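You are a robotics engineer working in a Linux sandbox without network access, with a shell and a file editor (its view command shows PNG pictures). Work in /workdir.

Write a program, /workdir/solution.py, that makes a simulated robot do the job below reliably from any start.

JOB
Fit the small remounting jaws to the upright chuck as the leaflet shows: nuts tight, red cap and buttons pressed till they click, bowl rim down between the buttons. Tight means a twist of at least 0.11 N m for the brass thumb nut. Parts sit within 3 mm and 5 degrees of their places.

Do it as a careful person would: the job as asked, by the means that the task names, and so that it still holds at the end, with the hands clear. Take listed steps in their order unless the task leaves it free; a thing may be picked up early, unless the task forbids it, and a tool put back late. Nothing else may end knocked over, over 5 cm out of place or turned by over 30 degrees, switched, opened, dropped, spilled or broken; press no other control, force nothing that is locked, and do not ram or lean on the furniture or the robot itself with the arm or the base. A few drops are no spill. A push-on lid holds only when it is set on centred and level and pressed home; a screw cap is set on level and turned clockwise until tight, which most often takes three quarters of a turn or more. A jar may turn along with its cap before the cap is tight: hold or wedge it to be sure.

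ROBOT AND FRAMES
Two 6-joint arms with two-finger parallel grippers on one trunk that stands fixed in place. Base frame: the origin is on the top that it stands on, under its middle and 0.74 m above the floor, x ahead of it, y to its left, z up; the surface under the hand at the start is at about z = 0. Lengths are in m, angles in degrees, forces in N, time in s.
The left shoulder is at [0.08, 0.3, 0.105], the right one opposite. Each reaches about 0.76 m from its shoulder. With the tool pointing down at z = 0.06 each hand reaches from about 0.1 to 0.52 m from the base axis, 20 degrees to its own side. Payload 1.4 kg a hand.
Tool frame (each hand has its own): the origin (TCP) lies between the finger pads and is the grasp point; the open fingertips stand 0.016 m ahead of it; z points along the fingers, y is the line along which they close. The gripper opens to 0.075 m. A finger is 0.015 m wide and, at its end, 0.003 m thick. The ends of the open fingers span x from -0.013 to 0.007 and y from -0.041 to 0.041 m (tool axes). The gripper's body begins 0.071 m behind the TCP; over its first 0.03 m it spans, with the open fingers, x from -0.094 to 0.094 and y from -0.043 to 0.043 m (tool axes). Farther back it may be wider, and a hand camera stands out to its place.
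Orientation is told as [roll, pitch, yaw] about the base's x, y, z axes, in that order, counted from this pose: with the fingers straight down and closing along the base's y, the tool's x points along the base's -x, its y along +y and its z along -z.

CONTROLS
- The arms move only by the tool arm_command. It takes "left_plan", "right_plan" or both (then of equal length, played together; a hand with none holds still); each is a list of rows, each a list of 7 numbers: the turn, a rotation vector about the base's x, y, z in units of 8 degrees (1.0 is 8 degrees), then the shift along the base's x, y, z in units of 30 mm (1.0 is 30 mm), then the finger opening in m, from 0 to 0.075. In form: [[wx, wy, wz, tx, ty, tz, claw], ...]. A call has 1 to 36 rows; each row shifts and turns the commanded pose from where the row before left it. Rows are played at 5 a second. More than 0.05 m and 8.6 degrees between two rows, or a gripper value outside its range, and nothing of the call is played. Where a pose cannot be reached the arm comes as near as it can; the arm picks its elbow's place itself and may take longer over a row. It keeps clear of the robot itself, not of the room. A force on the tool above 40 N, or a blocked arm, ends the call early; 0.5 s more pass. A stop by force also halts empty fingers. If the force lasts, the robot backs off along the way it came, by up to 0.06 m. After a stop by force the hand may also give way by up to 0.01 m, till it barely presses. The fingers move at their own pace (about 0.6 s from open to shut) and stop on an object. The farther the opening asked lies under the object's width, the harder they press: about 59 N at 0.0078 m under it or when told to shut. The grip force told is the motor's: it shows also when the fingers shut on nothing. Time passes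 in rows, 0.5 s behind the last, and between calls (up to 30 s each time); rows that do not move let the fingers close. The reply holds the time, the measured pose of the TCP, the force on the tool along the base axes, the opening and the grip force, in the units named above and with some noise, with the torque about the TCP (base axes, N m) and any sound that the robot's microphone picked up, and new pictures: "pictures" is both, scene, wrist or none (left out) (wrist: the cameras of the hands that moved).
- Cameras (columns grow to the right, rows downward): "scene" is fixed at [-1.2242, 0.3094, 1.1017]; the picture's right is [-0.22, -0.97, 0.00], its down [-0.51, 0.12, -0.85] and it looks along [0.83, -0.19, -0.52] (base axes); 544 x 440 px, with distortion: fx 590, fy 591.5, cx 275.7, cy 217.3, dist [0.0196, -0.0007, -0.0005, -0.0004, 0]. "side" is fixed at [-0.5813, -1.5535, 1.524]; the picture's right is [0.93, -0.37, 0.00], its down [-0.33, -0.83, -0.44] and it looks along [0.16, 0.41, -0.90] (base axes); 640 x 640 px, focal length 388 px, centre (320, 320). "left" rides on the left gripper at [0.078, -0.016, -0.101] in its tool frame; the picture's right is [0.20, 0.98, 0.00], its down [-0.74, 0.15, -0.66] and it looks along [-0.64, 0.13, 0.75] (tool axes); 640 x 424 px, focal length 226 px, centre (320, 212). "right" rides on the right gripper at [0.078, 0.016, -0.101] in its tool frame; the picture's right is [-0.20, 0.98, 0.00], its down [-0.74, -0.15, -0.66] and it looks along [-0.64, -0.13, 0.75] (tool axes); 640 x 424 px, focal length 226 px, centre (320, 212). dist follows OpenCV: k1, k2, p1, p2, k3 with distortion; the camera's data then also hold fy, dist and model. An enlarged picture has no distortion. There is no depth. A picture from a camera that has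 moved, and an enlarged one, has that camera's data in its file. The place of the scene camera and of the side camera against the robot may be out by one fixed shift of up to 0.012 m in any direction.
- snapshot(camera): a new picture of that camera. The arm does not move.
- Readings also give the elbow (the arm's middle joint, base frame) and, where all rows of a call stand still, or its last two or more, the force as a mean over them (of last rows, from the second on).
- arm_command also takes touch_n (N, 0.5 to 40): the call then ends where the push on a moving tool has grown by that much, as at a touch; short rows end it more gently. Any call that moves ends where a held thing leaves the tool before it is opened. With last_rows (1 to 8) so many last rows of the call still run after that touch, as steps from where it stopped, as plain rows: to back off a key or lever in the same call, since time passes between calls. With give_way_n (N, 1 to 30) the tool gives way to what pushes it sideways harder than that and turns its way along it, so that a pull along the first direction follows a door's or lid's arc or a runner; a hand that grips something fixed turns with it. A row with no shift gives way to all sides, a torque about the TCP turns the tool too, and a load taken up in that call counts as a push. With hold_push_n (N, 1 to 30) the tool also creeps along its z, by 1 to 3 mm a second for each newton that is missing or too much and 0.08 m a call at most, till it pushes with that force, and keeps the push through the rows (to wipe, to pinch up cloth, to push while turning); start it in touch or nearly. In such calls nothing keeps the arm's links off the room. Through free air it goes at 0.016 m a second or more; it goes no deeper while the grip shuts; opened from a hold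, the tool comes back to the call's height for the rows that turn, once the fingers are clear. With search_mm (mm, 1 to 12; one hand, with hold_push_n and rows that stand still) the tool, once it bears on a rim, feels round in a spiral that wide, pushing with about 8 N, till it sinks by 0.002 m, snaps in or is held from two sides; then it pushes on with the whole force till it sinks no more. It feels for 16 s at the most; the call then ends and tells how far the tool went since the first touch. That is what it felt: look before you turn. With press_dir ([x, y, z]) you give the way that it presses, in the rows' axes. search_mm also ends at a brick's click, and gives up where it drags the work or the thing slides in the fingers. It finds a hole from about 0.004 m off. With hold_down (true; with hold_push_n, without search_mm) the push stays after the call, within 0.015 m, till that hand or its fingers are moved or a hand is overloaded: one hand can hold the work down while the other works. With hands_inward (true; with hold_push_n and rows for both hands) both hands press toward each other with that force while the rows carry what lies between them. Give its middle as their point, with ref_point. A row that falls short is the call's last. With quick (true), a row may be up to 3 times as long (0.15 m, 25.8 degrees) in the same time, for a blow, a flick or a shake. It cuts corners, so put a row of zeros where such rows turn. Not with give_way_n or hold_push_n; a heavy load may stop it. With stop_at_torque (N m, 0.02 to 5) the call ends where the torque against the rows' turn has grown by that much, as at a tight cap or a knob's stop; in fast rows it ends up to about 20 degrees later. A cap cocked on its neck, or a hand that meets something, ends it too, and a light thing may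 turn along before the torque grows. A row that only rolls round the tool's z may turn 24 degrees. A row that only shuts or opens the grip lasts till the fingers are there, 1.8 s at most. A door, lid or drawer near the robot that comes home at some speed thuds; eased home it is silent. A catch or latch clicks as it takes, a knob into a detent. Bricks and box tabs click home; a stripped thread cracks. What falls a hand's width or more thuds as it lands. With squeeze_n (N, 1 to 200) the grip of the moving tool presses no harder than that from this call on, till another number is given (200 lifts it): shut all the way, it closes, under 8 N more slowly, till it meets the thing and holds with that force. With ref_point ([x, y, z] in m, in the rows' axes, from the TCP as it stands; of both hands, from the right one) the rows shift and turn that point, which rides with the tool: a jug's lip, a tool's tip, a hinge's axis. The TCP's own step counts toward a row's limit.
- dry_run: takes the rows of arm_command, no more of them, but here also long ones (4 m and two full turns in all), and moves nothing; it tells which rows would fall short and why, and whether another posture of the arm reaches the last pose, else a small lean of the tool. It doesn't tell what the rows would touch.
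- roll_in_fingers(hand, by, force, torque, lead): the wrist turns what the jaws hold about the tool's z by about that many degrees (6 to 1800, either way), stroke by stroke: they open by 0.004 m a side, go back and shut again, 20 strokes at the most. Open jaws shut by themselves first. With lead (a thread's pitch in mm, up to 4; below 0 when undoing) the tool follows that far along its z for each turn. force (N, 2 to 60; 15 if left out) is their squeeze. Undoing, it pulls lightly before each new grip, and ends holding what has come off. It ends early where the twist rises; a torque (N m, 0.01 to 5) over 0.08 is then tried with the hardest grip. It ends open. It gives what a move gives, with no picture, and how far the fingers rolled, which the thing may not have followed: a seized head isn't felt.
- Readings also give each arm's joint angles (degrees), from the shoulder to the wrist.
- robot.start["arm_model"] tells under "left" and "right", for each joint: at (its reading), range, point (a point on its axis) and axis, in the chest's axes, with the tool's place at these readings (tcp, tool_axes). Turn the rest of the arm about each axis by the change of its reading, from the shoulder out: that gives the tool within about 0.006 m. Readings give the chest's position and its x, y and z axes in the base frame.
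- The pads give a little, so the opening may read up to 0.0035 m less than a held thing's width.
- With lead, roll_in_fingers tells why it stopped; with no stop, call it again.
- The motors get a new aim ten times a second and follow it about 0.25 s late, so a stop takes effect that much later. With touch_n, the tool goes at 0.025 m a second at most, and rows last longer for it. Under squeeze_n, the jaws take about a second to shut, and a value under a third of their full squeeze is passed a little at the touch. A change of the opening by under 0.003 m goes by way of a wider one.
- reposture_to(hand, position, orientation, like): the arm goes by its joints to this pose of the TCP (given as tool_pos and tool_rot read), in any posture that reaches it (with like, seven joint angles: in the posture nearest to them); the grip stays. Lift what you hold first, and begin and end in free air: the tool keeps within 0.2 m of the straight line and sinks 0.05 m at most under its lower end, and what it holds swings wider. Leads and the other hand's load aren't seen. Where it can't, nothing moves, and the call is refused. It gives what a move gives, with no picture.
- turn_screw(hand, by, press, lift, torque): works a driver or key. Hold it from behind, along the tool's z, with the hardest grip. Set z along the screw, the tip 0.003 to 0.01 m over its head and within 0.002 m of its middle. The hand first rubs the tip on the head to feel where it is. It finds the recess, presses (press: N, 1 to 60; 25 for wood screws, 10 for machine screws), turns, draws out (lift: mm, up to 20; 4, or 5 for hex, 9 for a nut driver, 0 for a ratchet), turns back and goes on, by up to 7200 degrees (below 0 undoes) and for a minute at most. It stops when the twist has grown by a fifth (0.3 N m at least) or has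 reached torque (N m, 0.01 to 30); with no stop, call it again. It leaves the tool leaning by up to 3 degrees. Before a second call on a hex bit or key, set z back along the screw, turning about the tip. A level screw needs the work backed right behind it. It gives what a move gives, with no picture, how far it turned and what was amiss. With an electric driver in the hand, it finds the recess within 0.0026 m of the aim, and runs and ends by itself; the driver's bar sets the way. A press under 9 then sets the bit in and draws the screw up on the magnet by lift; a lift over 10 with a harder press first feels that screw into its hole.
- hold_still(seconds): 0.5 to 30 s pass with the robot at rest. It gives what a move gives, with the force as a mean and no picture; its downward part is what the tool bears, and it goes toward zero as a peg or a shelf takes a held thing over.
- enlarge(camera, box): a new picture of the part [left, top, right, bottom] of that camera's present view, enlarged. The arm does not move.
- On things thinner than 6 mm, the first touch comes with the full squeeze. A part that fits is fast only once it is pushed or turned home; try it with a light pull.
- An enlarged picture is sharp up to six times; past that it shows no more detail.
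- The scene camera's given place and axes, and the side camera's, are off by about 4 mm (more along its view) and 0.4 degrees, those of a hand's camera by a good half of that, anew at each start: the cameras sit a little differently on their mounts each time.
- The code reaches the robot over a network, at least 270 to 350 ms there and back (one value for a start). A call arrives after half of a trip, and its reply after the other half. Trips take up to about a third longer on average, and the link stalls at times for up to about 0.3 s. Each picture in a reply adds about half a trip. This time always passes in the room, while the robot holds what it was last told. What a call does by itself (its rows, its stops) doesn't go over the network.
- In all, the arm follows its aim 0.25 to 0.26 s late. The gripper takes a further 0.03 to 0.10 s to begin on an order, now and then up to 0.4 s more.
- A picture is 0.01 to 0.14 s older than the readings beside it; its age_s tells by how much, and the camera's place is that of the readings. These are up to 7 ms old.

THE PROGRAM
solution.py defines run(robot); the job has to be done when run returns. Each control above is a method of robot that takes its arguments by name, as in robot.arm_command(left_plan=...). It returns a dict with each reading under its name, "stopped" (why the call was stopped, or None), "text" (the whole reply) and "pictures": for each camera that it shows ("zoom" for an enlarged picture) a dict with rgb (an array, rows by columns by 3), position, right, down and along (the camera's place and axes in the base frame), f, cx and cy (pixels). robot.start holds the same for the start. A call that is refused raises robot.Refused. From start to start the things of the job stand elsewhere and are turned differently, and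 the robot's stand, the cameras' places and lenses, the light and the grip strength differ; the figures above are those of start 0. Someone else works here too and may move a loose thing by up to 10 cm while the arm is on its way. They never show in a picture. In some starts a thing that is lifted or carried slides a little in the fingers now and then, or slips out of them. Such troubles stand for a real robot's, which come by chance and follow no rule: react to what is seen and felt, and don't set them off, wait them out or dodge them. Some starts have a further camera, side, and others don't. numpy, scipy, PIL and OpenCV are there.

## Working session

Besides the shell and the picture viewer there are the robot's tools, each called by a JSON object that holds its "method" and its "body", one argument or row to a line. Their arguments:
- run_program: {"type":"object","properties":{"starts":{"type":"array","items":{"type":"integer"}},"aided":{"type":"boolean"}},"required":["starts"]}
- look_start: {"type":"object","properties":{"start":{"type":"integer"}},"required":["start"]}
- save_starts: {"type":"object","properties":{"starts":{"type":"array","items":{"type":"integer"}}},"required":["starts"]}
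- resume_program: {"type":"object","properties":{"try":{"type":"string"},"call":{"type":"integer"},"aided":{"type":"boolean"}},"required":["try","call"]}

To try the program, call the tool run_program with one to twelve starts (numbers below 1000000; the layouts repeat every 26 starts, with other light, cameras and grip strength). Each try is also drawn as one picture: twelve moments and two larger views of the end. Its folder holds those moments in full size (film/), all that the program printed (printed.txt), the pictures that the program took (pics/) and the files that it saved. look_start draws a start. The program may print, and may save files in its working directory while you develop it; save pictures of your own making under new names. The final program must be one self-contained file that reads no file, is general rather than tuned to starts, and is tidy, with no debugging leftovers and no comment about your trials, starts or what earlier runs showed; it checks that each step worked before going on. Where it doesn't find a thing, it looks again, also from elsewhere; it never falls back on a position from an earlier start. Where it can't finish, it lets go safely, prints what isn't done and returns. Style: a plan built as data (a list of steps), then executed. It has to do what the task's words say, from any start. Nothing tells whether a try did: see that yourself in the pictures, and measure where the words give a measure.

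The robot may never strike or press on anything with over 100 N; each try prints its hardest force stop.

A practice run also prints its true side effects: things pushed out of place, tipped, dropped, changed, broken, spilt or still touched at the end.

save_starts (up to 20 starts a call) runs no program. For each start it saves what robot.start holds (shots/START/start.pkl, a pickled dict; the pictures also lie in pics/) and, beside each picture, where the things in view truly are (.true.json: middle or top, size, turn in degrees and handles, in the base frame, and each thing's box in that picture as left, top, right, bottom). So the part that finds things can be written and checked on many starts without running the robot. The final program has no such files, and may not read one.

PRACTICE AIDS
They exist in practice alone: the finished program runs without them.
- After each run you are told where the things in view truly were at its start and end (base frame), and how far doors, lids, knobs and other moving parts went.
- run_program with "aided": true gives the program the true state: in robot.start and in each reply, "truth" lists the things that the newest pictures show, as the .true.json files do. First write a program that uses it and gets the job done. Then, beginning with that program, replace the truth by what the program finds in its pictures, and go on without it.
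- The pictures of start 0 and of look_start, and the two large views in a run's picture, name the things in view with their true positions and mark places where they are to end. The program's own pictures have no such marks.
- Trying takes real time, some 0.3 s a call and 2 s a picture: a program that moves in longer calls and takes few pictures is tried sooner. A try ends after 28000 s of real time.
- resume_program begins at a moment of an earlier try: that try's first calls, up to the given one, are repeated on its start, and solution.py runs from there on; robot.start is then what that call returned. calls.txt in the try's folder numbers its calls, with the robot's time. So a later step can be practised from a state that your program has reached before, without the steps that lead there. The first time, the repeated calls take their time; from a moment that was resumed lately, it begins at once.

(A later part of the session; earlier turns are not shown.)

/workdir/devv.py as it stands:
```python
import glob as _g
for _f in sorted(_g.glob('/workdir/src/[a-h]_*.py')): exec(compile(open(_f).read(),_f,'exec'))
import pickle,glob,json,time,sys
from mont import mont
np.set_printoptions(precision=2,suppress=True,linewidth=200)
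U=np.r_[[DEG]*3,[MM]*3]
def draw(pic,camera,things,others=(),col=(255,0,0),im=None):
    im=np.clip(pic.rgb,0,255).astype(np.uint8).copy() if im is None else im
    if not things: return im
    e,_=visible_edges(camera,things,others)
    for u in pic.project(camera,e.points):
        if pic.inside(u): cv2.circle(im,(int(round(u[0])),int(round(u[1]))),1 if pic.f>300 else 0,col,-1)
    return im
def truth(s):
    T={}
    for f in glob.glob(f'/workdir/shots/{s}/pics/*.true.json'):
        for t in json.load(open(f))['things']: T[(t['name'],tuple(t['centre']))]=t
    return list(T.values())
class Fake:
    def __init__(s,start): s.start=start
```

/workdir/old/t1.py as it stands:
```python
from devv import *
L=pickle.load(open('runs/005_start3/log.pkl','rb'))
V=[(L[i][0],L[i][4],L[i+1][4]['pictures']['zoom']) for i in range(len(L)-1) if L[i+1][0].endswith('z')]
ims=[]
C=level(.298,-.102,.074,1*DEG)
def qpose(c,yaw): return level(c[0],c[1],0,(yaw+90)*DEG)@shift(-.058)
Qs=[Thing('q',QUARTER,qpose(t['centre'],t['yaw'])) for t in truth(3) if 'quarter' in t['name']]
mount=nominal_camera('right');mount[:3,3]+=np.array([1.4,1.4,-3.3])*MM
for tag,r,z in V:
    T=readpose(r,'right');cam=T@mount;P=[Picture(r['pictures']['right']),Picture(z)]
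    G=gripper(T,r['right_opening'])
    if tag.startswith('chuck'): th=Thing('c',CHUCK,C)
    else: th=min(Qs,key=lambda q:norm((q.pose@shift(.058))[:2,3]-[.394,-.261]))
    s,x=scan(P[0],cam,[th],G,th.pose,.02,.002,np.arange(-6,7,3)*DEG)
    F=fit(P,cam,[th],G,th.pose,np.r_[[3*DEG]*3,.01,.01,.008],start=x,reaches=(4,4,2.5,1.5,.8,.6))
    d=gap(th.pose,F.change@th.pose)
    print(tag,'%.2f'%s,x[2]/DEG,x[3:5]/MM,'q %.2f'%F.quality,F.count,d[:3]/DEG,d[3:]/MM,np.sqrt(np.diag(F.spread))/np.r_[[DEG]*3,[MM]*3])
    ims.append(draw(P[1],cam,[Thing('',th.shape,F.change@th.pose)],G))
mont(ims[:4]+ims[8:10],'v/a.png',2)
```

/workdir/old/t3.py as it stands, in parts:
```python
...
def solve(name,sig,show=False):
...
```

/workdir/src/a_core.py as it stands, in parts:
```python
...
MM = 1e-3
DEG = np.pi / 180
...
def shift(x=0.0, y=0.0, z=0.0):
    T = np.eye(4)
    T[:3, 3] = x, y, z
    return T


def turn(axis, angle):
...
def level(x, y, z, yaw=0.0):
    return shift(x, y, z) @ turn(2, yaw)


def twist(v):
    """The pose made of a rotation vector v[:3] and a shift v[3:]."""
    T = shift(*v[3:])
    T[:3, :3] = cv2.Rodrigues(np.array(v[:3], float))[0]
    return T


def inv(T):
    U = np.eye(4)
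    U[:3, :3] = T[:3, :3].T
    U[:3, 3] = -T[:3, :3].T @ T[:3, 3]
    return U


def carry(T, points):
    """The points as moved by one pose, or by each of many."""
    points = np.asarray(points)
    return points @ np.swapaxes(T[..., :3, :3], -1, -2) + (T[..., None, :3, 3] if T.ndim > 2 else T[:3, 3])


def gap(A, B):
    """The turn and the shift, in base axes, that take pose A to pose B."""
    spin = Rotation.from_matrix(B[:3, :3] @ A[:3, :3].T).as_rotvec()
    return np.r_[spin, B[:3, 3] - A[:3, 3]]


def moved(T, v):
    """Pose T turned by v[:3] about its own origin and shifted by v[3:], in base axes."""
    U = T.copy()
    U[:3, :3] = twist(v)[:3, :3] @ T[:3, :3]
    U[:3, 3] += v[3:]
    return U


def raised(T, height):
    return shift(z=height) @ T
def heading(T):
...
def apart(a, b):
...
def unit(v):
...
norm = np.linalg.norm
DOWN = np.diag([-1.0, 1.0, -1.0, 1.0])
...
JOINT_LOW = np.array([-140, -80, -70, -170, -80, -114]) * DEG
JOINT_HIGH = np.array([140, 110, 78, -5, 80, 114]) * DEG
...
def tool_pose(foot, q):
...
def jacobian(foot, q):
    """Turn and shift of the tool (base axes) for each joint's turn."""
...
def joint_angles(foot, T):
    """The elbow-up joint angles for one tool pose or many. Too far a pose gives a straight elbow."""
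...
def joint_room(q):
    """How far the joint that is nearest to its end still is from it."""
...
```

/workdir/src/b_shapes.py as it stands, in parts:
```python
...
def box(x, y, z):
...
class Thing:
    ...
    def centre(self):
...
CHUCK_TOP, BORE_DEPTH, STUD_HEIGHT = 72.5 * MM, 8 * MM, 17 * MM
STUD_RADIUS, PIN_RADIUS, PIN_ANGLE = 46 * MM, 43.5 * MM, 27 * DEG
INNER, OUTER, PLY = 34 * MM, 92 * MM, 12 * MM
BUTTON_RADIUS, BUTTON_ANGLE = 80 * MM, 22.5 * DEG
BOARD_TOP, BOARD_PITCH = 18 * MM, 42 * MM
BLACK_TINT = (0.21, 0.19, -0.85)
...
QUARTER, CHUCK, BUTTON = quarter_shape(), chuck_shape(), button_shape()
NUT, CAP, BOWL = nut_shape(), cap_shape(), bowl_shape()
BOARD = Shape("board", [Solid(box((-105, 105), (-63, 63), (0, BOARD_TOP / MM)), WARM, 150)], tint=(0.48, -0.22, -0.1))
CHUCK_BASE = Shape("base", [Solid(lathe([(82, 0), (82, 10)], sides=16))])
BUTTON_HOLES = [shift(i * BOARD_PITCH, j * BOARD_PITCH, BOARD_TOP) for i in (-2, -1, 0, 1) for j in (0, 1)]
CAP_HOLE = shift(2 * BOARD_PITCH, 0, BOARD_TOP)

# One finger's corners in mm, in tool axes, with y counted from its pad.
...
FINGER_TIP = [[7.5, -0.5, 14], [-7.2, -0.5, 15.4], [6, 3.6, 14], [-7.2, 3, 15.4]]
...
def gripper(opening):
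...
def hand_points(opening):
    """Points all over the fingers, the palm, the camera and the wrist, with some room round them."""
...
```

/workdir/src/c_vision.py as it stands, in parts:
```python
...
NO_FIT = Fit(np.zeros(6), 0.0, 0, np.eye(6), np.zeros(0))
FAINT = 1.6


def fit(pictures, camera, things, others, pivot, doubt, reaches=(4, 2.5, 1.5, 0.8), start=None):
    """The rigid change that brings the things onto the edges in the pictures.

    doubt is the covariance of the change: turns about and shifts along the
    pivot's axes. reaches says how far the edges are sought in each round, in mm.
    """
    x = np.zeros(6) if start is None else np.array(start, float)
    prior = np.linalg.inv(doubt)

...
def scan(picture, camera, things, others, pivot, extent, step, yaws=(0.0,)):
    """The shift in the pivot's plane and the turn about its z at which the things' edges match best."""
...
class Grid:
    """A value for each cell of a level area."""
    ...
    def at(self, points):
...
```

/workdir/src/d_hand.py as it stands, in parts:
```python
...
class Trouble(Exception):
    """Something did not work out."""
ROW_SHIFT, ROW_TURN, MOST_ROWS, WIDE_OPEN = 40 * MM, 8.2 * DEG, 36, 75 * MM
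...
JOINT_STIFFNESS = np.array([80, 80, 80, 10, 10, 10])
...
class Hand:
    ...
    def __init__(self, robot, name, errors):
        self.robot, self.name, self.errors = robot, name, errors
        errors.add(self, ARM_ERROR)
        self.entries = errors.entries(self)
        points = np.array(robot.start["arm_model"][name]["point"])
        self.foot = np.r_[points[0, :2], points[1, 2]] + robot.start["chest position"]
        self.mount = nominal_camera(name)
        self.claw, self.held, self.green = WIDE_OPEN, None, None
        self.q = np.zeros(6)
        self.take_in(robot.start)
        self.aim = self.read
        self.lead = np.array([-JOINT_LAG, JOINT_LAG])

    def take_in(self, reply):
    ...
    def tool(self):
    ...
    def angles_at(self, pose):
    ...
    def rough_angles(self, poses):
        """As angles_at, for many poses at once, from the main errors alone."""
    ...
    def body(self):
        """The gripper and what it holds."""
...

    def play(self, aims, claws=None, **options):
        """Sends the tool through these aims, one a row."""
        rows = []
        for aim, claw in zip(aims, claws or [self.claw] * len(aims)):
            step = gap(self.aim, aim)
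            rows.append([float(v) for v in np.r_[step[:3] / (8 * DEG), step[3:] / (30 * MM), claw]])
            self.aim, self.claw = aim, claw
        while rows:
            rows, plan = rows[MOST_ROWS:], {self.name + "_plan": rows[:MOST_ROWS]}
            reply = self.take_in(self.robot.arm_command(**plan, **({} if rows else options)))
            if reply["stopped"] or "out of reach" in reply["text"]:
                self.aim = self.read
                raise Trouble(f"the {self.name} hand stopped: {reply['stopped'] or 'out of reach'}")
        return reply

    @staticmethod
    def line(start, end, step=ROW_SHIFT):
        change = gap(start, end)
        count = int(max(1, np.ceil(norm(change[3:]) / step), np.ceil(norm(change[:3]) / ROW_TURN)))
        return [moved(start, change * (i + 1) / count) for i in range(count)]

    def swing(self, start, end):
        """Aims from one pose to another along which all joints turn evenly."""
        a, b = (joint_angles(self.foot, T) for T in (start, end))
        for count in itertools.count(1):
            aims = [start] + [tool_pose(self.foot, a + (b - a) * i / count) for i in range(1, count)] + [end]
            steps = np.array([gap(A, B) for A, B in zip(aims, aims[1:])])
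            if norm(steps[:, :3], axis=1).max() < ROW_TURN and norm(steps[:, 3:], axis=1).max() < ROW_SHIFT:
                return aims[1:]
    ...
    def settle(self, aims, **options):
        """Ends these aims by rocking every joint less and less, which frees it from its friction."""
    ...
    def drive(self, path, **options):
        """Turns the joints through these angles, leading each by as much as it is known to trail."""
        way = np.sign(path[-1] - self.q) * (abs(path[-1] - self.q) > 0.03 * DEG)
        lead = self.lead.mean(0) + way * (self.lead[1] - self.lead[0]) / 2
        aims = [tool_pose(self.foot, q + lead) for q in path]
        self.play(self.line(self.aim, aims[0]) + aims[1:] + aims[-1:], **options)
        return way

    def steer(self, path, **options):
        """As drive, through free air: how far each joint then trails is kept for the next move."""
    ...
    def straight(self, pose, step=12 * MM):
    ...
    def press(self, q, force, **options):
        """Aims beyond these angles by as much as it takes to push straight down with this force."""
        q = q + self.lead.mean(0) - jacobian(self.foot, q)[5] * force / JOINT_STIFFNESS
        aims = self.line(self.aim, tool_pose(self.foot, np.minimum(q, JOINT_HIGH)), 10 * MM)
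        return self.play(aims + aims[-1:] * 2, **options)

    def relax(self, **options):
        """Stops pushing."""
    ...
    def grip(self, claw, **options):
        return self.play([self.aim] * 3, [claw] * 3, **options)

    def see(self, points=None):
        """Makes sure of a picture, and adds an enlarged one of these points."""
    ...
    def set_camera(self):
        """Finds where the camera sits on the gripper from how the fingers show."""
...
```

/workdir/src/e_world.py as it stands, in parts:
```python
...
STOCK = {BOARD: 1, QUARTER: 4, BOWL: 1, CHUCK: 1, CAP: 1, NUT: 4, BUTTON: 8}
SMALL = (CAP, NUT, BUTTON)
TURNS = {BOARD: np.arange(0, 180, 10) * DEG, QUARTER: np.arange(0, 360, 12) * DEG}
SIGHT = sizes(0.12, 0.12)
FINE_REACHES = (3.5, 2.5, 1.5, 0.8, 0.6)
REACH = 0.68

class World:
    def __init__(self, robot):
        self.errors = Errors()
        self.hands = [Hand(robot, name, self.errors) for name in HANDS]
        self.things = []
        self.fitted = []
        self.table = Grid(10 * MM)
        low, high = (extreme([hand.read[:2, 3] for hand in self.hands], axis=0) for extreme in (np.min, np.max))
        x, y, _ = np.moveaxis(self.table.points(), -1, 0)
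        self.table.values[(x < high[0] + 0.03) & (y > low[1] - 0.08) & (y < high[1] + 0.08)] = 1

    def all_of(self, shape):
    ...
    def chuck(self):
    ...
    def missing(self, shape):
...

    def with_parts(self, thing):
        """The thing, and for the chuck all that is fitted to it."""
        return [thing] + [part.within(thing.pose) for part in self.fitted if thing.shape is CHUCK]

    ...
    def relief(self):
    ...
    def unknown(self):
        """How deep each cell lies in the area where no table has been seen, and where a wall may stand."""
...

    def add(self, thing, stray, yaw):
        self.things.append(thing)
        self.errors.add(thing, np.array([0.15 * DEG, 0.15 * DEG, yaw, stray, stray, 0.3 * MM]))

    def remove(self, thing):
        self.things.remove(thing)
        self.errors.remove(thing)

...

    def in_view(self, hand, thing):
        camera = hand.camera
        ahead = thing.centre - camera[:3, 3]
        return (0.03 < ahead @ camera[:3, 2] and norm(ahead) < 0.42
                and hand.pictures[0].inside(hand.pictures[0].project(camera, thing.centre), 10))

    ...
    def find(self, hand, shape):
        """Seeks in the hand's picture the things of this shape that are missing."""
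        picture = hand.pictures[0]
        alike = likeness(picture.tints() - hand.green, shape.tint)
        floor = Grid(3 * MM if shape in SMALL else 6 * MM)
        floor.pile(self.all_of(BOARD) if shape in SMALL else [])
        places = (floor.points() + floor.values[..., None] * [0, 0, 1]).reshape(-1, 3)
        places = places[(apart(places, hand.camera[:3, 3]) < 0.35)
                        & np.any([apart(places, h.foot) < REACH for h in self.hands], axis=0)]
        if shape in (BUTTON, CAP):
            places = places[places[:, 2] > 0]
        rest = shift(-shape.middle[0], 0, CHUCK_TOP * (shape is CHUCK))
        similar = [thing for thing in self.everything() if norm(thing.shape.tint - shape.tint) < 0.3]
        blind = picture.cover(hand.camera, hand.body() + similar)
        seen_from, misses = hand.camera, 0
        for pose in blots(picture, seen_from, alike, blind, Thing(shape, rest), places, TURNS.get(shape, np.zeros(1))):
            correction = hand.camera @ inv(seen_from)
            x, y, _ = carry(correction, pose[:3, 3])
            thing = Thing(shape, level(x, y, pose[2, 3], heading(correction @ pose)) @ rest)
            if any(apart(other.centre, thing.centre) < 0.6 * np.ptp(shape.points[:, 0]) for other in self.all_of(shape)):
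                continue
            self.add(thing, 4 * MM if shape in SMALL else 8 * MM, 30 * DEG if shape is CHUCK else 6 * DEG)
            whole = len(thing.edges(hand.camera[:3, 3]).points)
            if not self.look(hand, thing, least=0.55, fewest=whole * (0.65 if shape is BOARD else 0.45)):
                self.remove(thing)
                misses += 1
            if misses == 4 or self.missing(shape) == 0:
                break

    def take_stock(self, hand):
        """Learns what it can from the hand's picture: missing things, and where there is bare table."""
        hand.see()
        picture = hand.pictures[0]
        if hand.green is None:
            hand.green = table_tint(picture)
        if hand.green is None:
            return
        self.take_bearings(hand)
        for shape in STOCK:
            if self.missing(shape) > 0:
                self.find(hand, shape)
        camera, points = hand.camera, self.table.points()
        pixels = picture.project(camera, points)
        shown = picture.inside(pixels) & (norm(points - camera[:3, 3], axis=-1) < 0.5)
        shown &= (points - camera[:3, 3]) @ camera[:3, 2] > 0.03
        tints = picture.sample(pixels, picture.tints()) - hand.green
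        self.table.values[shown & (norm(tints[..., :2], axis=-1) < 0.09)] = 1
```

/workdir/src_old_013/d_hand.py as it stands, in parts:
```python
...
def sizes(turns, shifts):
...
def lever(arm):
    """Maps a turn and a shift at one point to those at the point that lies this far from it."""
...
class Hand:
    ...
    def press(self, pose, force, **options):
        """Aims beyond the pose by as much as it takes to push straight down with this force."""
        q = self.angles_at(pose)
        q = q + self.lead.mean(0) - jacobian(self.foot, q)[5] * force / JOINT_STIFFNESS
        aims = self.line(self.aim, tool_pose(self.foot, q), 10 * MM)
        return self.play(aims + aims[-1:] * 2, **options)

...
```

```bash
cd /workdir && python3 - <<'EOF'
p='src/e_world.py';s=open(p).read()
s=s.replace('''            if self.missing(shape) > 0:
                self.find(hand, shape)''','''            if self.missing(shape) > 0 and (shape not in SMALL or self.all_of(BOARD)):
                self.find(hand, shape)''')
s=s.replace('''            self.add(thing, 4 * MM if shape in SMALL else 8 * MM, 30 * DEG if shape is CHUCK else 6 * DEG)
''','''            yaw = 30 if shape is CHUCK else 6 if shape in TURNS else 0.01
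            self.add(thing, sizes([0.15, 0.15, yaw], [4, 4, 0.3] if shape in SMALL else [8, 8, 0.3]))
''')
s=s.replace('''    def add(self, thing, stray, yaw):
        self.things.append(thing)
        self.errors.add(thing, np.array([0.15 * DEG, 0.15 * DEG, yaw, stray, stray, 0.3 * MM]))
''','''    def add(self, thing, doubt):
        self.things.append(thing)
        self.errors.add(thing, doubt)
''')
s=s.replace('''    def in_view(self, hand, thing):''','''    def measure(self, hand, part, doubt):
        """Fits one part of those on the chuck by itself, after a look at the whole chuck."""
        frame = self.chuck.pose
        thing = part.within(frame)
        others = hand.body() + [other.within(frame) for other in self.fitted if other is not part]
        pivot = thing.pose @ shift(*part.shape.middle)
        found = fit(hand.pictures, hand.camera, [thing], others, pivot, np.diag(doubt ** 2), FINE_REACHES)
        if found.quality > 0.5 and found.count >= 15:
            part.pose = inv(frame) @ pivot @ twist(found.change) @ inv(pivot) @ thing.pose
        return found.quality > 0.5 and found.count >= 15

    def in_view(self, hand, thing):''')
open(p,'w').write(s)

p='src/d_hand.py';s=open(p).read()
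s=s.replace('''    def play(self, aims, claws=None, **options):
        """Sends the tool through these aims, one a row."""
        rows = []
        for aim, claw in zip(aims, claws or [self.claw] * len(aims)):
            step = gap(self.aim, aim)
            rows.append([float(v) for v in np.r_[step[:3] / (8 * DEG), step[3:] / (30 * MM), claw]])
            self.aim, self.claw = aim, claw
        while rows:
            rows, plan = rows[MOST_ROWS:], {self.name + "_plan": rows[:MOST_ROWS]}
            reply = self.take_in(self.robot.arm_command(**plan, **({} if rows else options)))
''','''    def play(self, aims, pictures="none", **options):
        """Sends the tool through these aims, or as near to them as its joints allow."""
        rows = []
        for q in np.clip(joint_angles(self.foot, np.array(aims)), JOINT_LOW, JOINT_HIGH):
            for aim in self.line(self.aim, tool_pose(self.foot, q), ROW_SHIFT + MM, ROW_TURN + 0.2 * DEG):
                step, self.aim = gap(self.aim, aim), aim
                rows.append([float(v) for v in np.r_[step[:3] / (8 * DEG), step[3:] / (30 * MM), self.claw]])
        while rows:
            rows, plan = rows[MOST_ROWS:], {self.name + "_plan": rows[:MOST_ROWS]}
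            reply = self.take_in(self.robot.arm_command(**plan, pictures="none" if rows else pictures, **options))
''')
s=s.replace('''    def line(start, end, step=ROW_SHIFT):
        change = gap(start, end)
        count = int(max(1, np.ceil(norm(change[3:]) / step), np.ceil(norm(change[:3]) / ROW_TURN)))''','''    def line(start, end, step=ROW_SHIFT, angle=ROW_TURN):
        change = gap(start, end)
        count = int(max(1, np.ceil(norm(change[3:]) / step), np.ceil(norm(change[:3]) / angle)))''')
s=s.replace('''        self.play(self.line(self.aim, aims[0]) + aims[1:] + aims[-1:], **options)''','''        self.play(aims + aims[-1:], **options)''')
s=s.replace('''tool_pose(self.foot, np.minimum(q, JOINT_HIGH)), 10 * MM)''','''tool_pose(self.foot, q), 10 * MM)''')
s=s.replace('''        return self.play([self.aim] * 3, [claw] * 3, **options)''','''        self.claw = claw
        return self.play([self.aim] * 3, **options)''')
s=s.replace('''        self.claw, self.held, self.green = WIDE_OPEN, None, None
''','''        self.claw, self.green = WIDE_OPEN, None
        self.held, self.held_first = None, None
''')
s+='''
    def check_hold(self):
        """Finds how the held part sits in the fingers: as it was taken, or else as it has slid since."""
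        if self.opening < HANDLING[self.held.shape].width - 5 * MM:
            return False
        self.see()
        part, fingers = Thing(self.held.shape, self.held_first), gripper(self.opening)
        pivot, firm = shift(z=8 * MM) @ turn(0, 90 * DEG), sizes([0.3, 0.3, 1.5], [0.7, 0.7, 0.5])
        found = fit(self.pictures, self.mount, [part], fingers, pivot, np.diag(firm ** 2), FINE_REACHES)
        slid = found.quality < 0.6 or norm(found.change / firm) > 3
        if slid:
            start = scan(self.pictures[-1], self.mount, [part], fingers, pivot, 6 * MM, 1.5 * MM,
                         np.arange(-20, 21, 4) * DEG)
            second = fit(self.pictures, self.mount, [part], fingers, pivot,
                         np.diag(sizes([1, 1, 10], [4, 4, 0.7]) ** 2), FINE_REACHES, start)
            slid = second.quality > found.quality + 0.03
            found = second if slid else found
        if found.quality > 0.4:
            self.held.pose = pivot @ twist(found.change) @ inv(pivot) @ part.pose
            self.held_first = self.held.pose if slid else self.held_first
        return True
'''
open(p,'w').write(s)
p='src/e_world.py';s=open(p).read()
s=s.replace("FINE_REACHES = (3.5, 2.5, 1.5, 0.8, 0.6)\n","")
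open(p,'w').write(s)
p='src/c_vision.py';s=open(p).read()
s=s.replace("FAINT = 1.6\n","FAINT = 1.6\nFINE_REACHES = (3.5, 2.5, 1.5, 0.8, 0.6)\n").replace("reaches=(4, 2.5, 1.5, 0.8), start=None","reaches, start=None")
open(p,'w').write(s)
EOF
cat > src/f_routes.py <<'EOF'
# ---------------------------------------------------------------- which hand takes what, and how

def grips(low, tilts=(-15, -5, 5, 12, 20, 27, 34, 41)):
    """Tool poses round a part's axis, leaning by these angles, with the fingertips at this height in mm."""
    on_axis = np.array([-2, 0, 5])
    poses = [turn(1, -tilt * DEG) @ DOWN @ shift(*(-on_axis * MM)) for tilt in tilts]
    return np.array([raised(T, low * MM - carry(T, np.array(FINGER_TIP) * MM)[:, 2].min()) for T in poses])


# width: between the pads; entry: how high over its seat a part first touches;
# lead: the point that has to meet its mate; push: the presses in N that seat it.
Handling = namedtuple("Handling", "width grips spins entry lead push clicks")
ALL_ROUND = np.array([turn(2, a * DEG) for a in range(0, 360, 15)])
ACROSS_QUARTER = np.vstack([turn(2, a * DEG) @ shift(63 * MM) @ turn(2, side * DEG) @ grips(2)
                            for a in (0, -22, 22) for side in (90, -90)])
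HANDLING = {
    CAP: Handling(13 * MM, grips(7), ALL_ROUND, 8 * MM, (0, 0, -8 * MM), (8, 13, 19, 26), True),
    QUARTER: Handling(59 * MM, ACROSS_QUARTER, np.eye(4)[None], STUD_HEIGHT, (STUD_RADIUS, 0, 0), (), False),
    NUT: Handling(21 * MM, grips(5), ALL_ROUND, STUD_HEIGHT - PLY, (0, 0, 0), (), False),
    BUTTON: Handling(17 * MM, grips(4), ALL_ROUND, 10 * MM, (0, 0, -10 * MM), (8, 13, 19, 26), True),
    BOWL: Handling(43 * MM, grips(56), ALL_ROUND, 16 * MM, (0, 0, 0), (), False),
}
GRIP_ROOM, RELEASE_ROOM = 16 * MM, 9 * MM
NEVER = 200.0


class Place:
    """Where a part is to go: a pose on a thing, or on a part that is fitted to it."""

    def __init__(self, pose, thing=None, part=None):
        self.within, self.thing, self.part = pose, thing, part

    @property
    def pose(self):
        frames = [owner.pose for owner in (self.thing, self.part) if owner]
        return np.linalg.multi_dot([np.eye(4)] + frames + [self.within])


Route = namedtuple("Route", "hand thing grip place")


class Planner:
    """Weighs tool poses by reach, by room for the gripper and by how well the camera sees."""

    def __init__(self, world):
        self.world, self.relief, self.unknown = world, world.relief(), world.unknown()

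    def costs(self, hand, poses, opening, rise, push=0):
        q = hand.rough_angles(poses)
        room = np.minimum(joint_room(q), joint_room(hand.rough_angles(raised(poses, rise)))) / DEG
        cost, within = np.full(room.shape, NEVER), room > 1
        poses, q, room = poses[within], q[within], room[within]
        points = carry(poses, hand_points(opening))
        sunk = np.maximum(self.relief.at(points) - points[..., 2], 0).max(-1, initial=0) / MM
        astray = self.unknown.at(points).max(-1, initial=0) / MM
        tilt = np.arctan2(-poses[:, 2, 0], -poses[:, 2, 2]) / DEG
        overhang = -0.24 * np.sin(q[:, 1:4].sum(1)) - 0.044 * np.cos(q[:, 5])
        short = np.maximum(q[:, 3] + push * overhang / JOINT_STIFFNESS[3] - JOINT_HIGH[3], 0) / DEG
        cost[within] = (np.maximum(7 - room, 0) + 25 * sunk + 0.3 * astray + ((tilt - 8) / 14) ** 2
                        + (q[:, 5] / (80 * DEG)) ** 2 + short)
        return np.minimum(cost, NEVER)

    def taking(self, hand, thing):
        """The cost of each spin and grip for taking the thing."""
        how = HANDLING[thing.shape]
        return self.costs(hand, thing.pose @ how.spins[:, None] @ how.grips, min(how.width + GRIP_ROOM, WIDE_OPEN), 12 * MM)

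    def putting(self, hand, shape, place, held=None):
        """The cost of each spin and grip for putting a part in its place."""
        how = HANDLING[shape]
        poses = place.pose @ how.spins[:, None] @ (how.grips if held is None else inv(held.pose)[None])
        return self.costs(hand, poses, how.width + RELEASE_ROOM, how.entry + 7 * MM, 12 * how.clicks)

    def table(self, shape, things, places):
        """The cost for each thing, place, hand and grip."""
        hands = self.world.hands
        takes = np.array([[self.taking(hand, thing).min(0) for hand in hands] for thing in things])
        puts = np.array([[self.putting(hand, shape, place).min(0) for hand in hands] for place in places])
        return np.minimum(takes[:, None] + puts + (shape is QUARTER) * abs(HANDLING[shape].grips[:, 1, 3]) / 0.02, NEVER)

    def route_of(self, thing, place, costs):
        index, grip = np.unravel_index(costs.argmin(), costs.shape)
        hand, how = self.world.hands[index], HANDLING[thing.shape]
        return Route(hand, thing, how.spins[self.taking(hand, thing)[:, grip].argmin()] @ how.grips[grip], place)

    def route(self, shape, seats):
        """Pairs the loose parts with the seats and gives the hardest move that can be made, or else a stopover."""
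        things = self.world.all_of(shape)
        costs = self.table(shape, things, seats)
        best = costs.min((2, 3))
        pairs = [pair for pair in zip(*linear_sum_assignment(best)) if best[pair] < NEVER]
        if pairs:
            i, j = max(pairs, key=lambda pair: best[pair])
            return self.route_of(things[i], seats[j], costs[i, j])
        stops = self.stopovers(shape)
        if stops:
            onward = self.table(shape, [Thing(shape, stop.pose) for stop in stops], seats).min((1, 2, 3))
            costs = self.table(shape, things, stops) + onward[:, None, None]
            i, j = np.unravel_index(costs.argmin(), costs.shape)[:2]
            if costs.min() < NEVER:
                return self.route_of(things[i], stops[j], costs[i, j])
        raise Trouble(f"no hand can bring a {shape.name} to its place")

    def stopovers(self, shape):
        """Places where a part can be put down to be taken anew: the holes in the board, or bare table."""
        world = self.world
        if HANDLING[shape].clicks:
            return [hole for kind, hole in world.holes if kind is shape and hole.thing in world.things
                    and all(apart(thing.centre, hole.pose[:3, 3]) > 10 * MM for thing in world.all_of(shape))]
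        taken = Grid(self.unknown.cell)
        points = taken.points()
        bare = (self.relief.at(points) == 0) & (self.unknown.values == 0)
        bare &= np.all([apart(points, hand.foot) > 0.1 for hand in world.hands], axis=0) & (points[..., 0] > 0.08)
        room = ndimage.distance_transform_edt(bare) * taken.cell
        spots = points[::4, ::4][room[::4, ::4] > np.ptp(shape.points[:, 1]) / 2 + 15 * MM]
        spots = spots[np.argsort(np.max([apart(spots, hand.foot) for hand in world.hands], axis=0))[:8]]
        return [Place(level(*spot, yaw) @ shift(-shape.middle[0])) for spot in spots
                for yaw in (np.arange(0, 360, 45) * DEG if shape is QUARTER else [0])]

    def stroke(self, pose):
        """The hand, the grip and the run of spins that turn a nut at this pose farthest clockwise."""
        spins = np.array([turn(2, -a * DEG) for a in np.arange(0, 720, 7.5)])
        how, options = HANDLING[NUT], []
        for hand in self.world.hands:
            costs = self.costs(hand, pose @ spins[:, None] @ how.grips, how.width + GRIP_ROOM, 4 * MM)
            for grip, column in zip(how.grips, costs.T):
                runs, count = ndimage.label(column < 20)
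                for run in (runs == i + 1 for i in range(count)):
                    options.append((1 / (1 + column[run].mean() / 6) * run.sum(), hand, spins[run] @ grip))
        if not options:
            raise Trouble("no hand can turn a nut")
        return max(options, key=lambda option: option[0])[1:]

    def view(self, point, side):
        """A hand and a pose from which its camera sees the point, from the given side if it can."""
        looks = np.array([turn(1, -tilt * DEG) @ DOWN @ shift(-35 * MM, 0, -0.14) for tilt in (0, 15, 30, 45)])
        poses = shift(*point) @ ALL_ROUND[:, None] @ looks
        costs = np.array([self.costs(hand, poses, WIDE_OPEN, 0) + 4 * abs(hand.rough_angles(poses)[..., 5] - side)
                          for hand in self.world.hands])
        index, spin, look = np.unravel_index(costs.argmin(), costs.shape)
        return (self.world.hands[index], poses[spin, look]) if costs.min() < NEVER else (None, None)
EOF
cat > src/g_skills.py <<'EOF'
# ---------------------------------------------------------------- what the hands do

SURVEY = {"left": [[-25, 12, -17, -16, 0, 9], [3, -9, -5, -15, -5, 91], [-14, -14, 5, -11, -4, 110],
                   [-46, -14, 6, -12, -3, 42]],
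          "right": [[-6, -7, -3, -9, 3, -61], [37, -22, 3, -11, 7, -87], [43, -17, 16, -8, 0, 8],
                    [-13, -19, 17, -8, 1, -23]]}
PARKED = np.array([0, -42, 18, -10, 0, 0]) * DEG
PECKS = np.array([[0, 0], [0, 0], [1, 0], [-1, 0], [0, 1], [0, -1], [2, 0], [-2, 0]]) * 0.9 * MM
TIGHT = 0.2


class Fitter:
    def __init__(self, robot):
        self.world = World(robot)

    # -- getting about

    def lifted(self, hand, pose, floor):
        """The pose raised till hand and load are above the floor, leaning outward as far as the arm then needs."""
        points = hand_points(hand.claw)
        if hand.held:
            points = np.vstack([points, carry(hand.held.pose, hand.held.shape.points)])
        outward = np.cross(unit((pose[:3, 3] - hand.foot) * [1, 1, 0]), [0, 0, 1])
        options = [moved(pose, np.r_[outward * pitch * DEG, 0, 0, 0]) for pitch in range(0, 48, 3)]
        options = np.array([raised(T, max(floor - carry(T, points)[:, 2].min(), 0)) for T in options])
        return options[np.minimum(joint_room(hand.rough_angles(options)), DEG).argmax()]

    def way(self, hand, pose):
        """Aims that lead up, over everything on the table and down to the pose."""
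        floor = max(self.world.relief().values.max(), CHUCK_TOP + STUD_HEIGHT) + 22 * MM
        start, end = (self.lifted(hand, T, floor) for T in (hand.tool, pose))
        middle = tool_pose(hand.foot, hand.rough_angles(np.array([start, end])).mean(0))
        middle[:3, 3] = (start[:3, 3] + end[:3, 3]) / 2
        if apart(middle[:3, 3], hand.foot) < 0.2:
            middle[:2, 3] = hand.foot[:2] + 0.2 * unit(middle[:2, 3] - hand.foot[:2])
        start, middle, end, pose = map(hand.reading_at, (start, self.lifted(hand, middle, floor), end, pose))
        return (hand.line(hand.aim, start, 25 * MM) + [start] + hand.swing(start, middle) + hand.swing(middle, end)
                + [end] + hand.line(end, pose, 25 * MM))

    def park(self, hand):
        if abs(hand.q - PARKED).max() > 10 * DEG:
            hand.play(self.way(hand, tool_pose(hand.foot, PARKED)))

    def travel(self, hand, pose, settle=True):
        """Clears the other hand away, goes to the pose and takes a picture there."""
        for other in self.world.hands:
            if other is not hand:
                self.park(other)
        aims = self.way(hand, pose)
        if settle:
            hand.settle(aims, pictures="wrist")
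        else:
            hand.play(aims + aims[-1:] * 2, pictures="wrist")

    def hover(self, hand, pose, height):
        self.travel(hand, self.lifted(hand, raised(pose, height), 0))

    def rise(self, hand, height, **options):
        hand.steer(hand.straight(self.lifted(hand, raised(hand.tool, height), 0)), **options)

    # -- finding things

    def survey(self):
        world = self.world
        for hand in world.hands:
            hand.set_camera()
            world.take_stock(hand)
        for hand in world.hands:
            for angles in SURVEY[hand.name]:
                self.travel(hand, tool_pose(hand.foot, np.array(angles) * DEG), settle=False)
                world.take_stock(hand)
        for shape in STOCK:
            self.search(shape)

    def search(self, shape):
        """Looks round till no part of this shape is missing: where one was last known, then all over."""
        world = self.world
        spots = [world.last_seen[shape]] if shape in world.last_seen else []
        spots += [board.centre for board in world.all_of(BOARD) if shape in SMALL]
        wishes = [(spot, side * DEG) for spot in spots for side in (0, 80, -80)]
        wishes += [(np.array([x, y, 0]), 0) for x in (0.2, 0.45) for y in (-0.45, -0.25, 0, 0.25)]
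        for spot, side in wishes:
            if world.missing(shape) <= 0:
                return
            hand, pose = Planner(world).view(spot, side)
            if hand and not hand.held:
                hand.claw = WIDE_OPEN
                self.travel(hand, pose, settle=False)
                world.take_stock(hand)
        if world.missing(shape) > 0:
            raise Trouble(f"a {shape.name} is nowhere to be seen")

    def sight(self, hand, thing, stray):
        """Fits a loose thing and what stands round it. What is not where it was is forgotten."""
        world = self.world
        hand.see(carry(thing.pose, thing.shape.points))
        boards = [board for board in world.all_of(BOARD) if world.on(board, thing)]
        lost = [board for board in boards if not world.look(hand, board, stray / 2)]
        if not world.look(hand, thing, stray):
            for gone in {thing, *lost, *(t for board in lost for t in world.things if world.on(board, t))}:
                world.remove(gone)
            world.take_stock(hand)
            raise Trouble(f"a {thing.shape.name} is not where it was")
        near = [t for t in world.things if t.shape in SMALL and t is not thing and world.in_view(hand, t)]
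        for other in sorted(near, key=lambda t: apart(t.centre, thing.centre))[:4 * bool(boards)]:
            world.look(hand, other, 0.1 * MM, least=0.65)

    # -- taking and putting

    def pick(self, hand, thing, grip):
        world, how = self.world, HANDLING[thing.shape]
        planned = thing.pose
        hand.claw = min(how.width + GRIP_ROOM, WIDE_OPEN)
        self.hover(hand, thing.pose @ grip, 30 * MM)
        self.sight(hand, thing, 2 * MM)
        if norm(gap(planned @ grip, thing.pose @ grip) / sizes(8, 20)) > 1:
            raise Trouble(f"a {thing.shape.name} has been moved")
        for _ in range(3):
            hand.steer(hand.straight(thing.pose @ grip))
            if norm(gap(hand.tool, thing.pose @ grip) / sizes(3, [2, 2, 1])) < 1:
                break
        hand.grip(0, squeeze_n=200, pictures="wrist")
        if abs(hand.opening - how.width) > 4 * MM:
            raise Trouble(f"the fingers missed a {thing.shape.name}")
        self.sight(hand, thing, 1 * MM)
        hand.held_first = inv(hand.tool) @ thing.pose
        hand.held = Thing(thing.shape, hand.held_first)
        world.holes += [(thing.shape, Place(inv(board.pose) @ thing.pose, board))
                        for board in world.all_of(BOARD) if how.clicks and world.on(board, thing)]
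        world.remove(thing)
        self.rise(hand, 18 * MM)

    def take_aim(self, hand, place):
        """Fits the held part and what it is to go on, in one picture."""
        world, shape = self.world, hand.held.shape
        near = shape.middle + box((-22, 22), (-22, 22), (-10, 10))
        hand.see(np.vstack([carry(hand.tool @ hand.held.pose, shape.points), carry(shift(*place.pose[:3, 3]), near)]))
        if not hand.check_hold():
            raise Trouble(f"a {shape.name} has left the fingers")
        if place.thing and not world.look(hand, place.thing, least=0.4):
            raise Trouble(f"the {place.thing.shape.name} doesn't show as it should")
        if place.part:
            world.measure(hand, place.part, sizes([0.1, 0.1, 0.2], [0.2, 0.2, 0.1]))

    def line_up(self, hand, place, spin, offset):
        """Turns the wrist till the shoulder alone would bring the part onto its mate. Gives the shoulder's turn."""
        how = HANDLING[hand.held.shape]
        for tries_left in range(4, -1, -1):
            self.take_aim(hand, place)
            seat, part = place.pose @ spin, hand.tool @ hand.held.pose
            lead, mouth = carry(part, how.lead), carry(raised(seat, how.entry), how.lead)
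            J = lever(lead - hand.tool[:3, 3]) @ jacobian(hand.foot, hand.q)
            shoulder = (mouth[2] - lead[2]) / J[5, 1]
            aside = carry(turn(2, hand.q[0]), [*offset, 0])
            miss = np.r_[gap(seat, part)[2], (lead + J[3:, 1] * shoulder - mouth - aside)[:2]]
            used = slice(0 if len(how.spins) == 1 else 1, 3)
            if not tries_left or norm((miss / [0.7 * DEG, 0.45 * MM, 0.45 * MM])[used]) < 1:
                return np.eye(6)[1] * (shoulder - 3 * MM / J[5, 1])
            turns = np.linalg.solve(J[2:5][used, 3:6 - used.start], miss[used])
            hand.steer([hand.q - np.r_[0, 0, 0, turns, 0][:6]], pictures="wrist")

    def put(self, hand, place):
        """Brings the held part into its place, lets go and checks it. Gives the part if it sits there."""
        shape, how = hand.held.shape, HANDLING[hand.held.shape]
        costs = Planner(self.world).putting(hand, shape, place, hand.held)
        spin = how.spins[costs.argmin()]

        def over(height):
            return raised(place.pose @ spin, height) @ inv(hand.held.pose)

        def height():
            return carry(inv(place.pose @ spin) @ hand.tool @ hand.held.pose, how.lead)[2] - how.lead[2]

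        self.hover(hand, over(how.entry), 18 * MM)
        self.take_aim(hand, place)
        for offset in PECKS:
            hand.steer(hand.straight(over(how.entry + 5 * MM)), pictures="wrist")
            dip = self.line_up(hand, place, spin, offset)
            hand.drive([hand.q + dip * share for share in (0.4, 0.7, 1)])
            heard = hand.press(hand.angles_at(over(0)), 3)["text"]
            if height() < (how.entry - 3 * MM if how.clicks else 3.5 * MM):
                break
            hand.relax()
        else:
            raise Trouble(f"a {shape.name} doesn't go into its place")
        for force in how.push if place.thing is self.world.chuck else ():
            if not clicked(heard):
                heard = hand.press(hand.angles_at(over(0)), force)["text"]
        hand.relax()
        hand.grip(min(how.width + RELEASE_ROOM, WIDE_OPEN))
        hand.held = None
        self.rise(hand, 30 * MM, pictures="wrist")
        return clicked(heard) or not how.clicks

    def tighten(self, nut):
        world, how = self.world, HANDLING[NUT]
        place = Place(np.eye(4), world.chuck, nut)
        hand, stroke = Planner(world).stroke(place.pose)
        hand.claw = how.width + GRIP_ROOM
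        self.hover(hand, place.pose @ stroke[0], 25 * MM)
        world.look(hand, world.chuck, least=0.4)
        hand.steer(hand.straight(place.pose @ stroke[0]))
        for _ in range(30):
            path = [hand.angles_at(place.pose @ grip) for grip in stroke]
            hand.grip(0, squeeze_n=25)
            try:
                hand.drive(path[1:], stop_at_torque=TIGHT)
            except Trouble:
                break
            hand.grip(how.width + GRIP_ROOM)
            hand.steer(path[-2::-1])
        hand.grip(how.width + GRIP_ROOM)
        self.rise(hand, 30 * MM, pictures="wrist")

    # -- the steps of the job

    def fit_parts(self, shape, seats):
        world, troubles = self.world, 0
        seats, route = list(seats), None
        while seats:
            try:
                if not any(hand.held for hand in world.hands):
                    self.search(shape)
                    route = Planner(world).route(shape, seats)
                    self.pick(*route[:3])
                hand, place = route.hand, route.place
                self.put(hand, place)
                if place in seats:
                    part = Thing(shape, inv(world.chuck.pose) @ place.pose)
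                    world.fitted.append(part)
                    hand.see(carry(place.pose, shape.points))
                    world.measure(hand, part, sizes(3, 1))
                    seats.remove(place)
                    if shape is NUT:
                        part.pose = place.within
                        self.tighten(part)
                else:
                    world.add(Thing(shape, place.pose), sizes([0.2, 0.2, 1], [1.5, 1.5, 0.3]))
            except Trouble as trouble:
                troubles += 1
                print("Trying again:", trouble)
                if troubles > 6:
                    raise
                self.recover()

    def recover(self):
        for hand in self.world.hands:
            if hand.held and hand.opening < HANDLING[hand.held.shape].width - 5 * MM:
                self.world.last_seen[hand.held.shape] = hand.tool[:3, 3] * [1, 1, 0]
                hand.held = None
            if not hand.held and hand.claw == 0:
                hand.grip(min(hand.opening + RELEASE_ROOM, WIDE_OPEN))


def clicked(text):
    return any(sound in line for line in text.splitlines() if "heard" in line for sound in ("snap", "click"))
EOF
python3 - <<'EOF'
p='/workdir/src/e_world.py';s=open(p).read()
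s=s.replace('''        self.fitted = []
''','''        self.fitted = []
        self.holes = []
        self.last_seen = {}
''')
s=s.replace('''        self.things.remove(thing)
''','''        self.last_seen[thing.shape] = thing.centre
        self.things.remove(thing)
''')
s=s.replace('''                self.remove(thing)
                misses += 1''','''                self.errors.remove(self.things.pop())
                misses += 1''')
s=s.replace('''    def with_parts(self, thing):''','''    @staticmethod
    def on(board, thing):
        local = carry(inv(board.pose), thing.centre)
        return thing is not board and local[2] > BOARD_TOP and all(abs(local[:2]) < board.shape.points.max(0)[:2])

    def with_parts(self, thing):''')
open(p,'w').write(s)
p='/workdir/src/b_shapes.py';s=open(p).read()
s=s.replace('''BUTTON_HOLES = [shift(i * BOARD_PITCH, j * BOARD_PITCH, BOARD_TOP) for i in (-2, -1, 0, 1) for j in (0, 1)]
CAP_HOLE = shift(2 * BOARD_PITCH, 0, BOARD_TOP)
''','').replace("BOARD_TOP, BOARD_PITCH = 18 * MM, 42 * MM","BOARD_TOP = 18 * MM")
open(p,'w').write(s)
EOF
cat > t2.py <<'EOF'
from t1 import *
import io,contextlib,os
def seats(w,shape):
    c=w.chuck;A=np.arange(4)*90*DEG
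    if shape is CAP: return [Place(shift(z=-BORE_DEPTH),c)]
    if shape is QUARTER: return [Place(turn(2,a),c) for a in A]
    if shape is NUT: return [Place(turn(2,a)@shift(STUD_RADIUS,0,PLY),c) for a in A]
    if shape is BUTTON: return [Place(turn(2,a+b)@shift(BUTTON_RADIUS,0,PLY),c) for a in A for b in (BUTTON_ANGLE,-BUTTON_ANGLE)]
    return [Place(shift(z=PLY),c)]
for s in map(int,sys.argv[1:]):
    with contextlib.redirect_stdout(io.StringIO()): w=survey(s)
    t0=time.time();print(s,w.chuck.pose[:2,3].round(2),end=' ')
    for shape in (CAP,QUARTER,NUT,BUTTON,BOWL):
        S=seats(w,shape);print(' '+shape.name[:3],end=':')
        while S:
            P=Planner(w)
            try: r=P.route(shape,S)
            except Trouble as t: print('FAIL',len(S),end=' ');break
            held=Thing(shape,inv(r.grip));T=r.thing.pose@r.grip
            tilt=np.arctan2(-T[2,0],-T[2,2])/DEG
            c1=P.costs(r.hand,T[None],min(HANDLING[shape].width+.016,.075),.012)[0];c2=P.putting(r.hand,shape,r.place,held).min()
            print('%s%d(%d,%d)'%(r.hand.name[0].upper(),round(tilt),c1,c2),end='')
            w.holes+=[(shape,Place(inv(b.pose)@r.thing.pose,b)) for b in w.all_of(BOARD) if HANDLING[shape].clicks and w.on(b,r.thing)]
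            w.remove(r.thing)
            if r.place in S: S.remove(r.place);w.fitted.append(Thing(shape,r.place.within))
            else: w.add(Thing(shape,r.place.pose),sizes(1,1));print('*',end='')
            if shape is NUT and r.place.thing: h,st=P.stroke(r.place.pose);print('[%s%d/%d]'%(h.name[0],round(np.arctan2(-st[0,2,0],-st[0,2,2])/DEG),len(st)*7.5),end='')
            print(end=' ')
    print('%.0fs'%(time.time()-t0))
EOF
python3 t2.py 0 1 2 3 4 5 & python3 t2.py 6 7 8 9 10 11 > /tmp/o2; wait; cat /tmp/o2
```

```text
0 [ 0.36 -0.14]  cap:R5(0,0)  qua:R12(0,0) R5(0,0) R5(0,0) FAIL 1  nut:R20(0,0)[r5/240] L20(0,0)[r5/232] R12(0,0)[r5/232] R5(0,0)[r5/232]  but:R20(0,0) R20(0,0) L20(0,0) L20(0,0) R20(0,0) L20(0,0) R12(0,0) R12(0,0)  bow:L34(3,3) 0s
1 [ 0.34 -0.17]  cap:R5(0,0)  qua:R20(0,1) R5(1,0) R5(1,0) R5(0,0)  nut:R12(0,0)[r5/232] R5(0,0)[r5/240] R5(0,0)[r5/232] R5(0,0)[r5/232]  but:L20(0,0) R12(0,0) R12(0,0) R12(0,0) R5(0,0) R5(0,0) R5(0,0) R5(0,0)  bow:L41(5,5) 0s
2 [ 0.29 -0.16]  cap:R5(0,0)  qua:R5(3,0) R5(0,0) R5(0,0) R5(0,0)  nut:R5(0,0)[r5/232] R5(0,0)[r5/240] R5(0,0)[r5/232] R5(0,0)[r5/240]  but:R12(0,0) R12(0,0) R12(0,0) R5(0,0) R5(0,0) R5(0,0) R5(0,0) R5(0,0)  bow:L34(3,3) 0s
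3 [ 0.29 -0.11]  cap:R5(0,0)  qua:R12(6,0) R5(1,0) L12(0,0) R5(0,0)  nut:L12(0,1)[r5/232] L12(0,0)[r5/232] R12(0,0)[r5/232] R5(0,0)[r5/240]  but:L20(0,0) L20(0,0) R20(0,0) R20(0,0) L12(0,0) L12(0,0) R12(0,0) L12(0,0)  bow:L27(1,1) 0s
4 [ 0.34 -0.16]  cap:R5(0,0)  qua:R12(3,0) R12(1,0) R5(0,1) R12(0,0)  nut:R20(0,0)[r5/232] R12(0,0)[r5/232] R5(0,0)[r5/240] R5(0,0)[r5/240]  but:R20(0,0) L12(0,1) R12(0,0) R12(0,0) R5(0,0) R5(0,0) R5(0,0) R5(0,0)  bow:L34(3,3) 0s
5 [ 0.34 -0.16]  cap:R5(0,0)  qua:R12(1,0) R5(0,0) R5(0,0) R5(0,0)  nut:R20(0,0)[r5/240] L20(0,0)[r5/232] R12(0,0)[r5/232] R5(0,0)[r5/232]  but:R20(0,0) R20(0,0) L20(0,0) L20(0,0) L20(0,0) R12(0,0) R12(0,0) R12(0,0)  bow:L41(5,5) 0s
6 [ 0.35 -0.06]  cap:R5(0,0)  qua:R5(1,0) R12(1,0) L12(0,0) R5(0,0)  nut:R20(0,0)[r5/232] R12(0,0)[r5/232] L12(0,0)[r5/240] L12(0,0)[r5/232]  but:R12(0,0) L12(0,0) L12(0,0) L12(0,0) L12(0,0) R12(0,0) R5(0,0) R5(0,0)  bow:L27(1,1) 0s
7 [ 0.34 -0.06]  cap:R12(0,0)  qua:R12(0,1) R5(1,0) L5(0,0) R5(0,0)  nut:L20(0,0)[r12/187] R20(0,0)[r5/232] L12(0,0)[r5/232] L12(0,0)[l5/232]  but:R27(1,1) R20(0,0) L20(0,0) L20(0,0) L12(0,0) L12(0,0) L5(0,0) L5(0,0)  bow:L27(1,1) 0s
8 [ 0.36 -0.15]  cap:R5(0,0)  qua:R5(1,0) R5(0,1) R5(0,0) R12(0,0)  nut:L27(1,1)[r5/232] R20(0,0)[r5/240] R12(0,0)[r5/240] R5(0,0)[r5/232]  but:L27(1,1) L27(1,1) R20(0,0) R20(0,0) L20(0,0) L20(0,0) R12(0,0) R12(0,0)  bow:L41(5,5) 0s
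9 [ 0.34 -0.17]  cap:R5(0,0)  qua:R12(0,0) R5(1,0) R5(1,0) R5(0,0)  nut:R20(0,0)[r5/240] L20(0,0)[r5/240] R12(0,0)[r5/232] R5(0,0)[r5/232]  but:R20(0,0) L20(0,0) L20(0,0) L20(0,0) R12(0,0) R12(0,0) R12(0,0) R12(0,0)  bow:L41(5,5) 0s
10 [ 0.34 -0.06]  cap:R5(0,0)  qua:R5(1,0) L12(0,0) R12(0,0) R5(0,0)  nut:L20(0,0)[r5/232] R20(0,0)[r5/240] L12(0,0)[r5/232] L12(0,0)[r5/232]  but:L20(0,0) R20(0,0) L12(0,0) R12(0,0) R12(0,0) L12(0,0) L5(0,0) L5(0,0)  bow:L20(0,1) 0s
11 [ 0.34 -0.07]  cap:R12(0,0)  qua:R5(4,0) R12(1,0) R5(0,0) L12(0,0)  nut:L20(0,0)[r5/232] L12(0,0)[r5/232] L12(0,0)[r5/232] R12(0,0)[r5/240]  but:L27(1,1) L27(1,1) R20(0,0) L20(0,0) L20(0,0) L12(0,0) L12(0,0) L12(0,0)  bow:L27(1,1) 0s
```

```bash
cd /workdir && cat > t3.py <<'EOF'
from t1 import *
import io,contextlib
with contextlib.redirect_stdout(io.StringIO()): w=survey(0)
P=Planner(w)
for q in w.all_of(QUARTER):
    print(q.centre,heading(q.pose)/DEG)
    for h in w.hands:
        c=P.taking(h,q).reshape(6,8);print(h.name,c.min())
        if q.centre[1]>-.05 and q.centre[0]>.4:
            print(c.round()); T=q.pose@HANDLING[QUARTER].grips;print((joint_room(h.rough_angles(T))/DEG).reshape(6,8).round())
print(w.errors.state[:66].reshape(2,33)[:,:6]/DEG)
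EOF
python3 t3.py
```

```text
[0.47 0.01 0.01] 9.845809092007014
left 0.15075228885868058
[[200. 200. 200. 200. 200. 200. 200. 200.]
 [200. 200. 200.   0.   1.   2.   4.   6.]
 [  7.   8. 200. 200. 200. 200. 200. 200.]
 [200. 200. 200. 200.   1.   2.   4.   6.]
 [200. 200. 200. 200. 200. 200. 200. 200.]
 [200. 200.   7.   0.   1.   2.   4. 200.]]
[[-17. -19. -22. -24. -27. -30. -33. -37.]
 [-14.  -8.  -6.  14.  28.  38.  47.  50.]
 [  5.   2.  -9. -12. -15. -19. -23. -27.]
 [-11.  -7.  -6.  -6.  13.  20.  26.  32.]
 [-40. -41. -43. -44. -46. -48. -50. -53.]
 [-17. -10.   8.  24.  38.  50.  62.  63.]]
right 0.3455164397482848
[[200. 200. 200. 200.   1.   2.   4.   9.]
 [ 10.   8. 200. 200. 200. 200. 200. 200.]
 [200. 200. 200.   0. 200. 200. 200. 200.]
 [200. 200. 200. 200. 200. 200. 200. 200.]
 [200. 200. 200. 200. 200. 200. 200. 200.]
 [200. 200. 200. 200. 200. 200. 200. 200.]]
[[-15. -10.  -7.  -6.  11.  19.  26.  32.]
 [  4.   2. -12. -15. -19. -23. -27. -32.]
 [-18. -12.  -6.  12.  26.  37.  47.  52.]
 [-17. -19. -22. -24. -27. -30. -34. -39.]
 [-11.  -9.  -8.  -8.  -8.  -8.  -8.  -9.]
 [ -8.  -9. -10. -11. -13. -15. -18. -21.]]
[ 0.21 -0.21  0.01] 156.18301423058594
left 0.9300284333030215
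right 0.05046204735146076
[ 0.38 -0.39  0.01] -33.31819036411853
left 200.0
right 0.42743065841470035
[ 0.46 -0.22  0.01] -74.2329399189201
left 200.0
right 0.08181181474370144
[[ 2.63  0.42  0.05  2.25 -1.54 -3.3 ]
 [ 0.34  0.45 -0.25 -1.21  2.35  0.67]]
```

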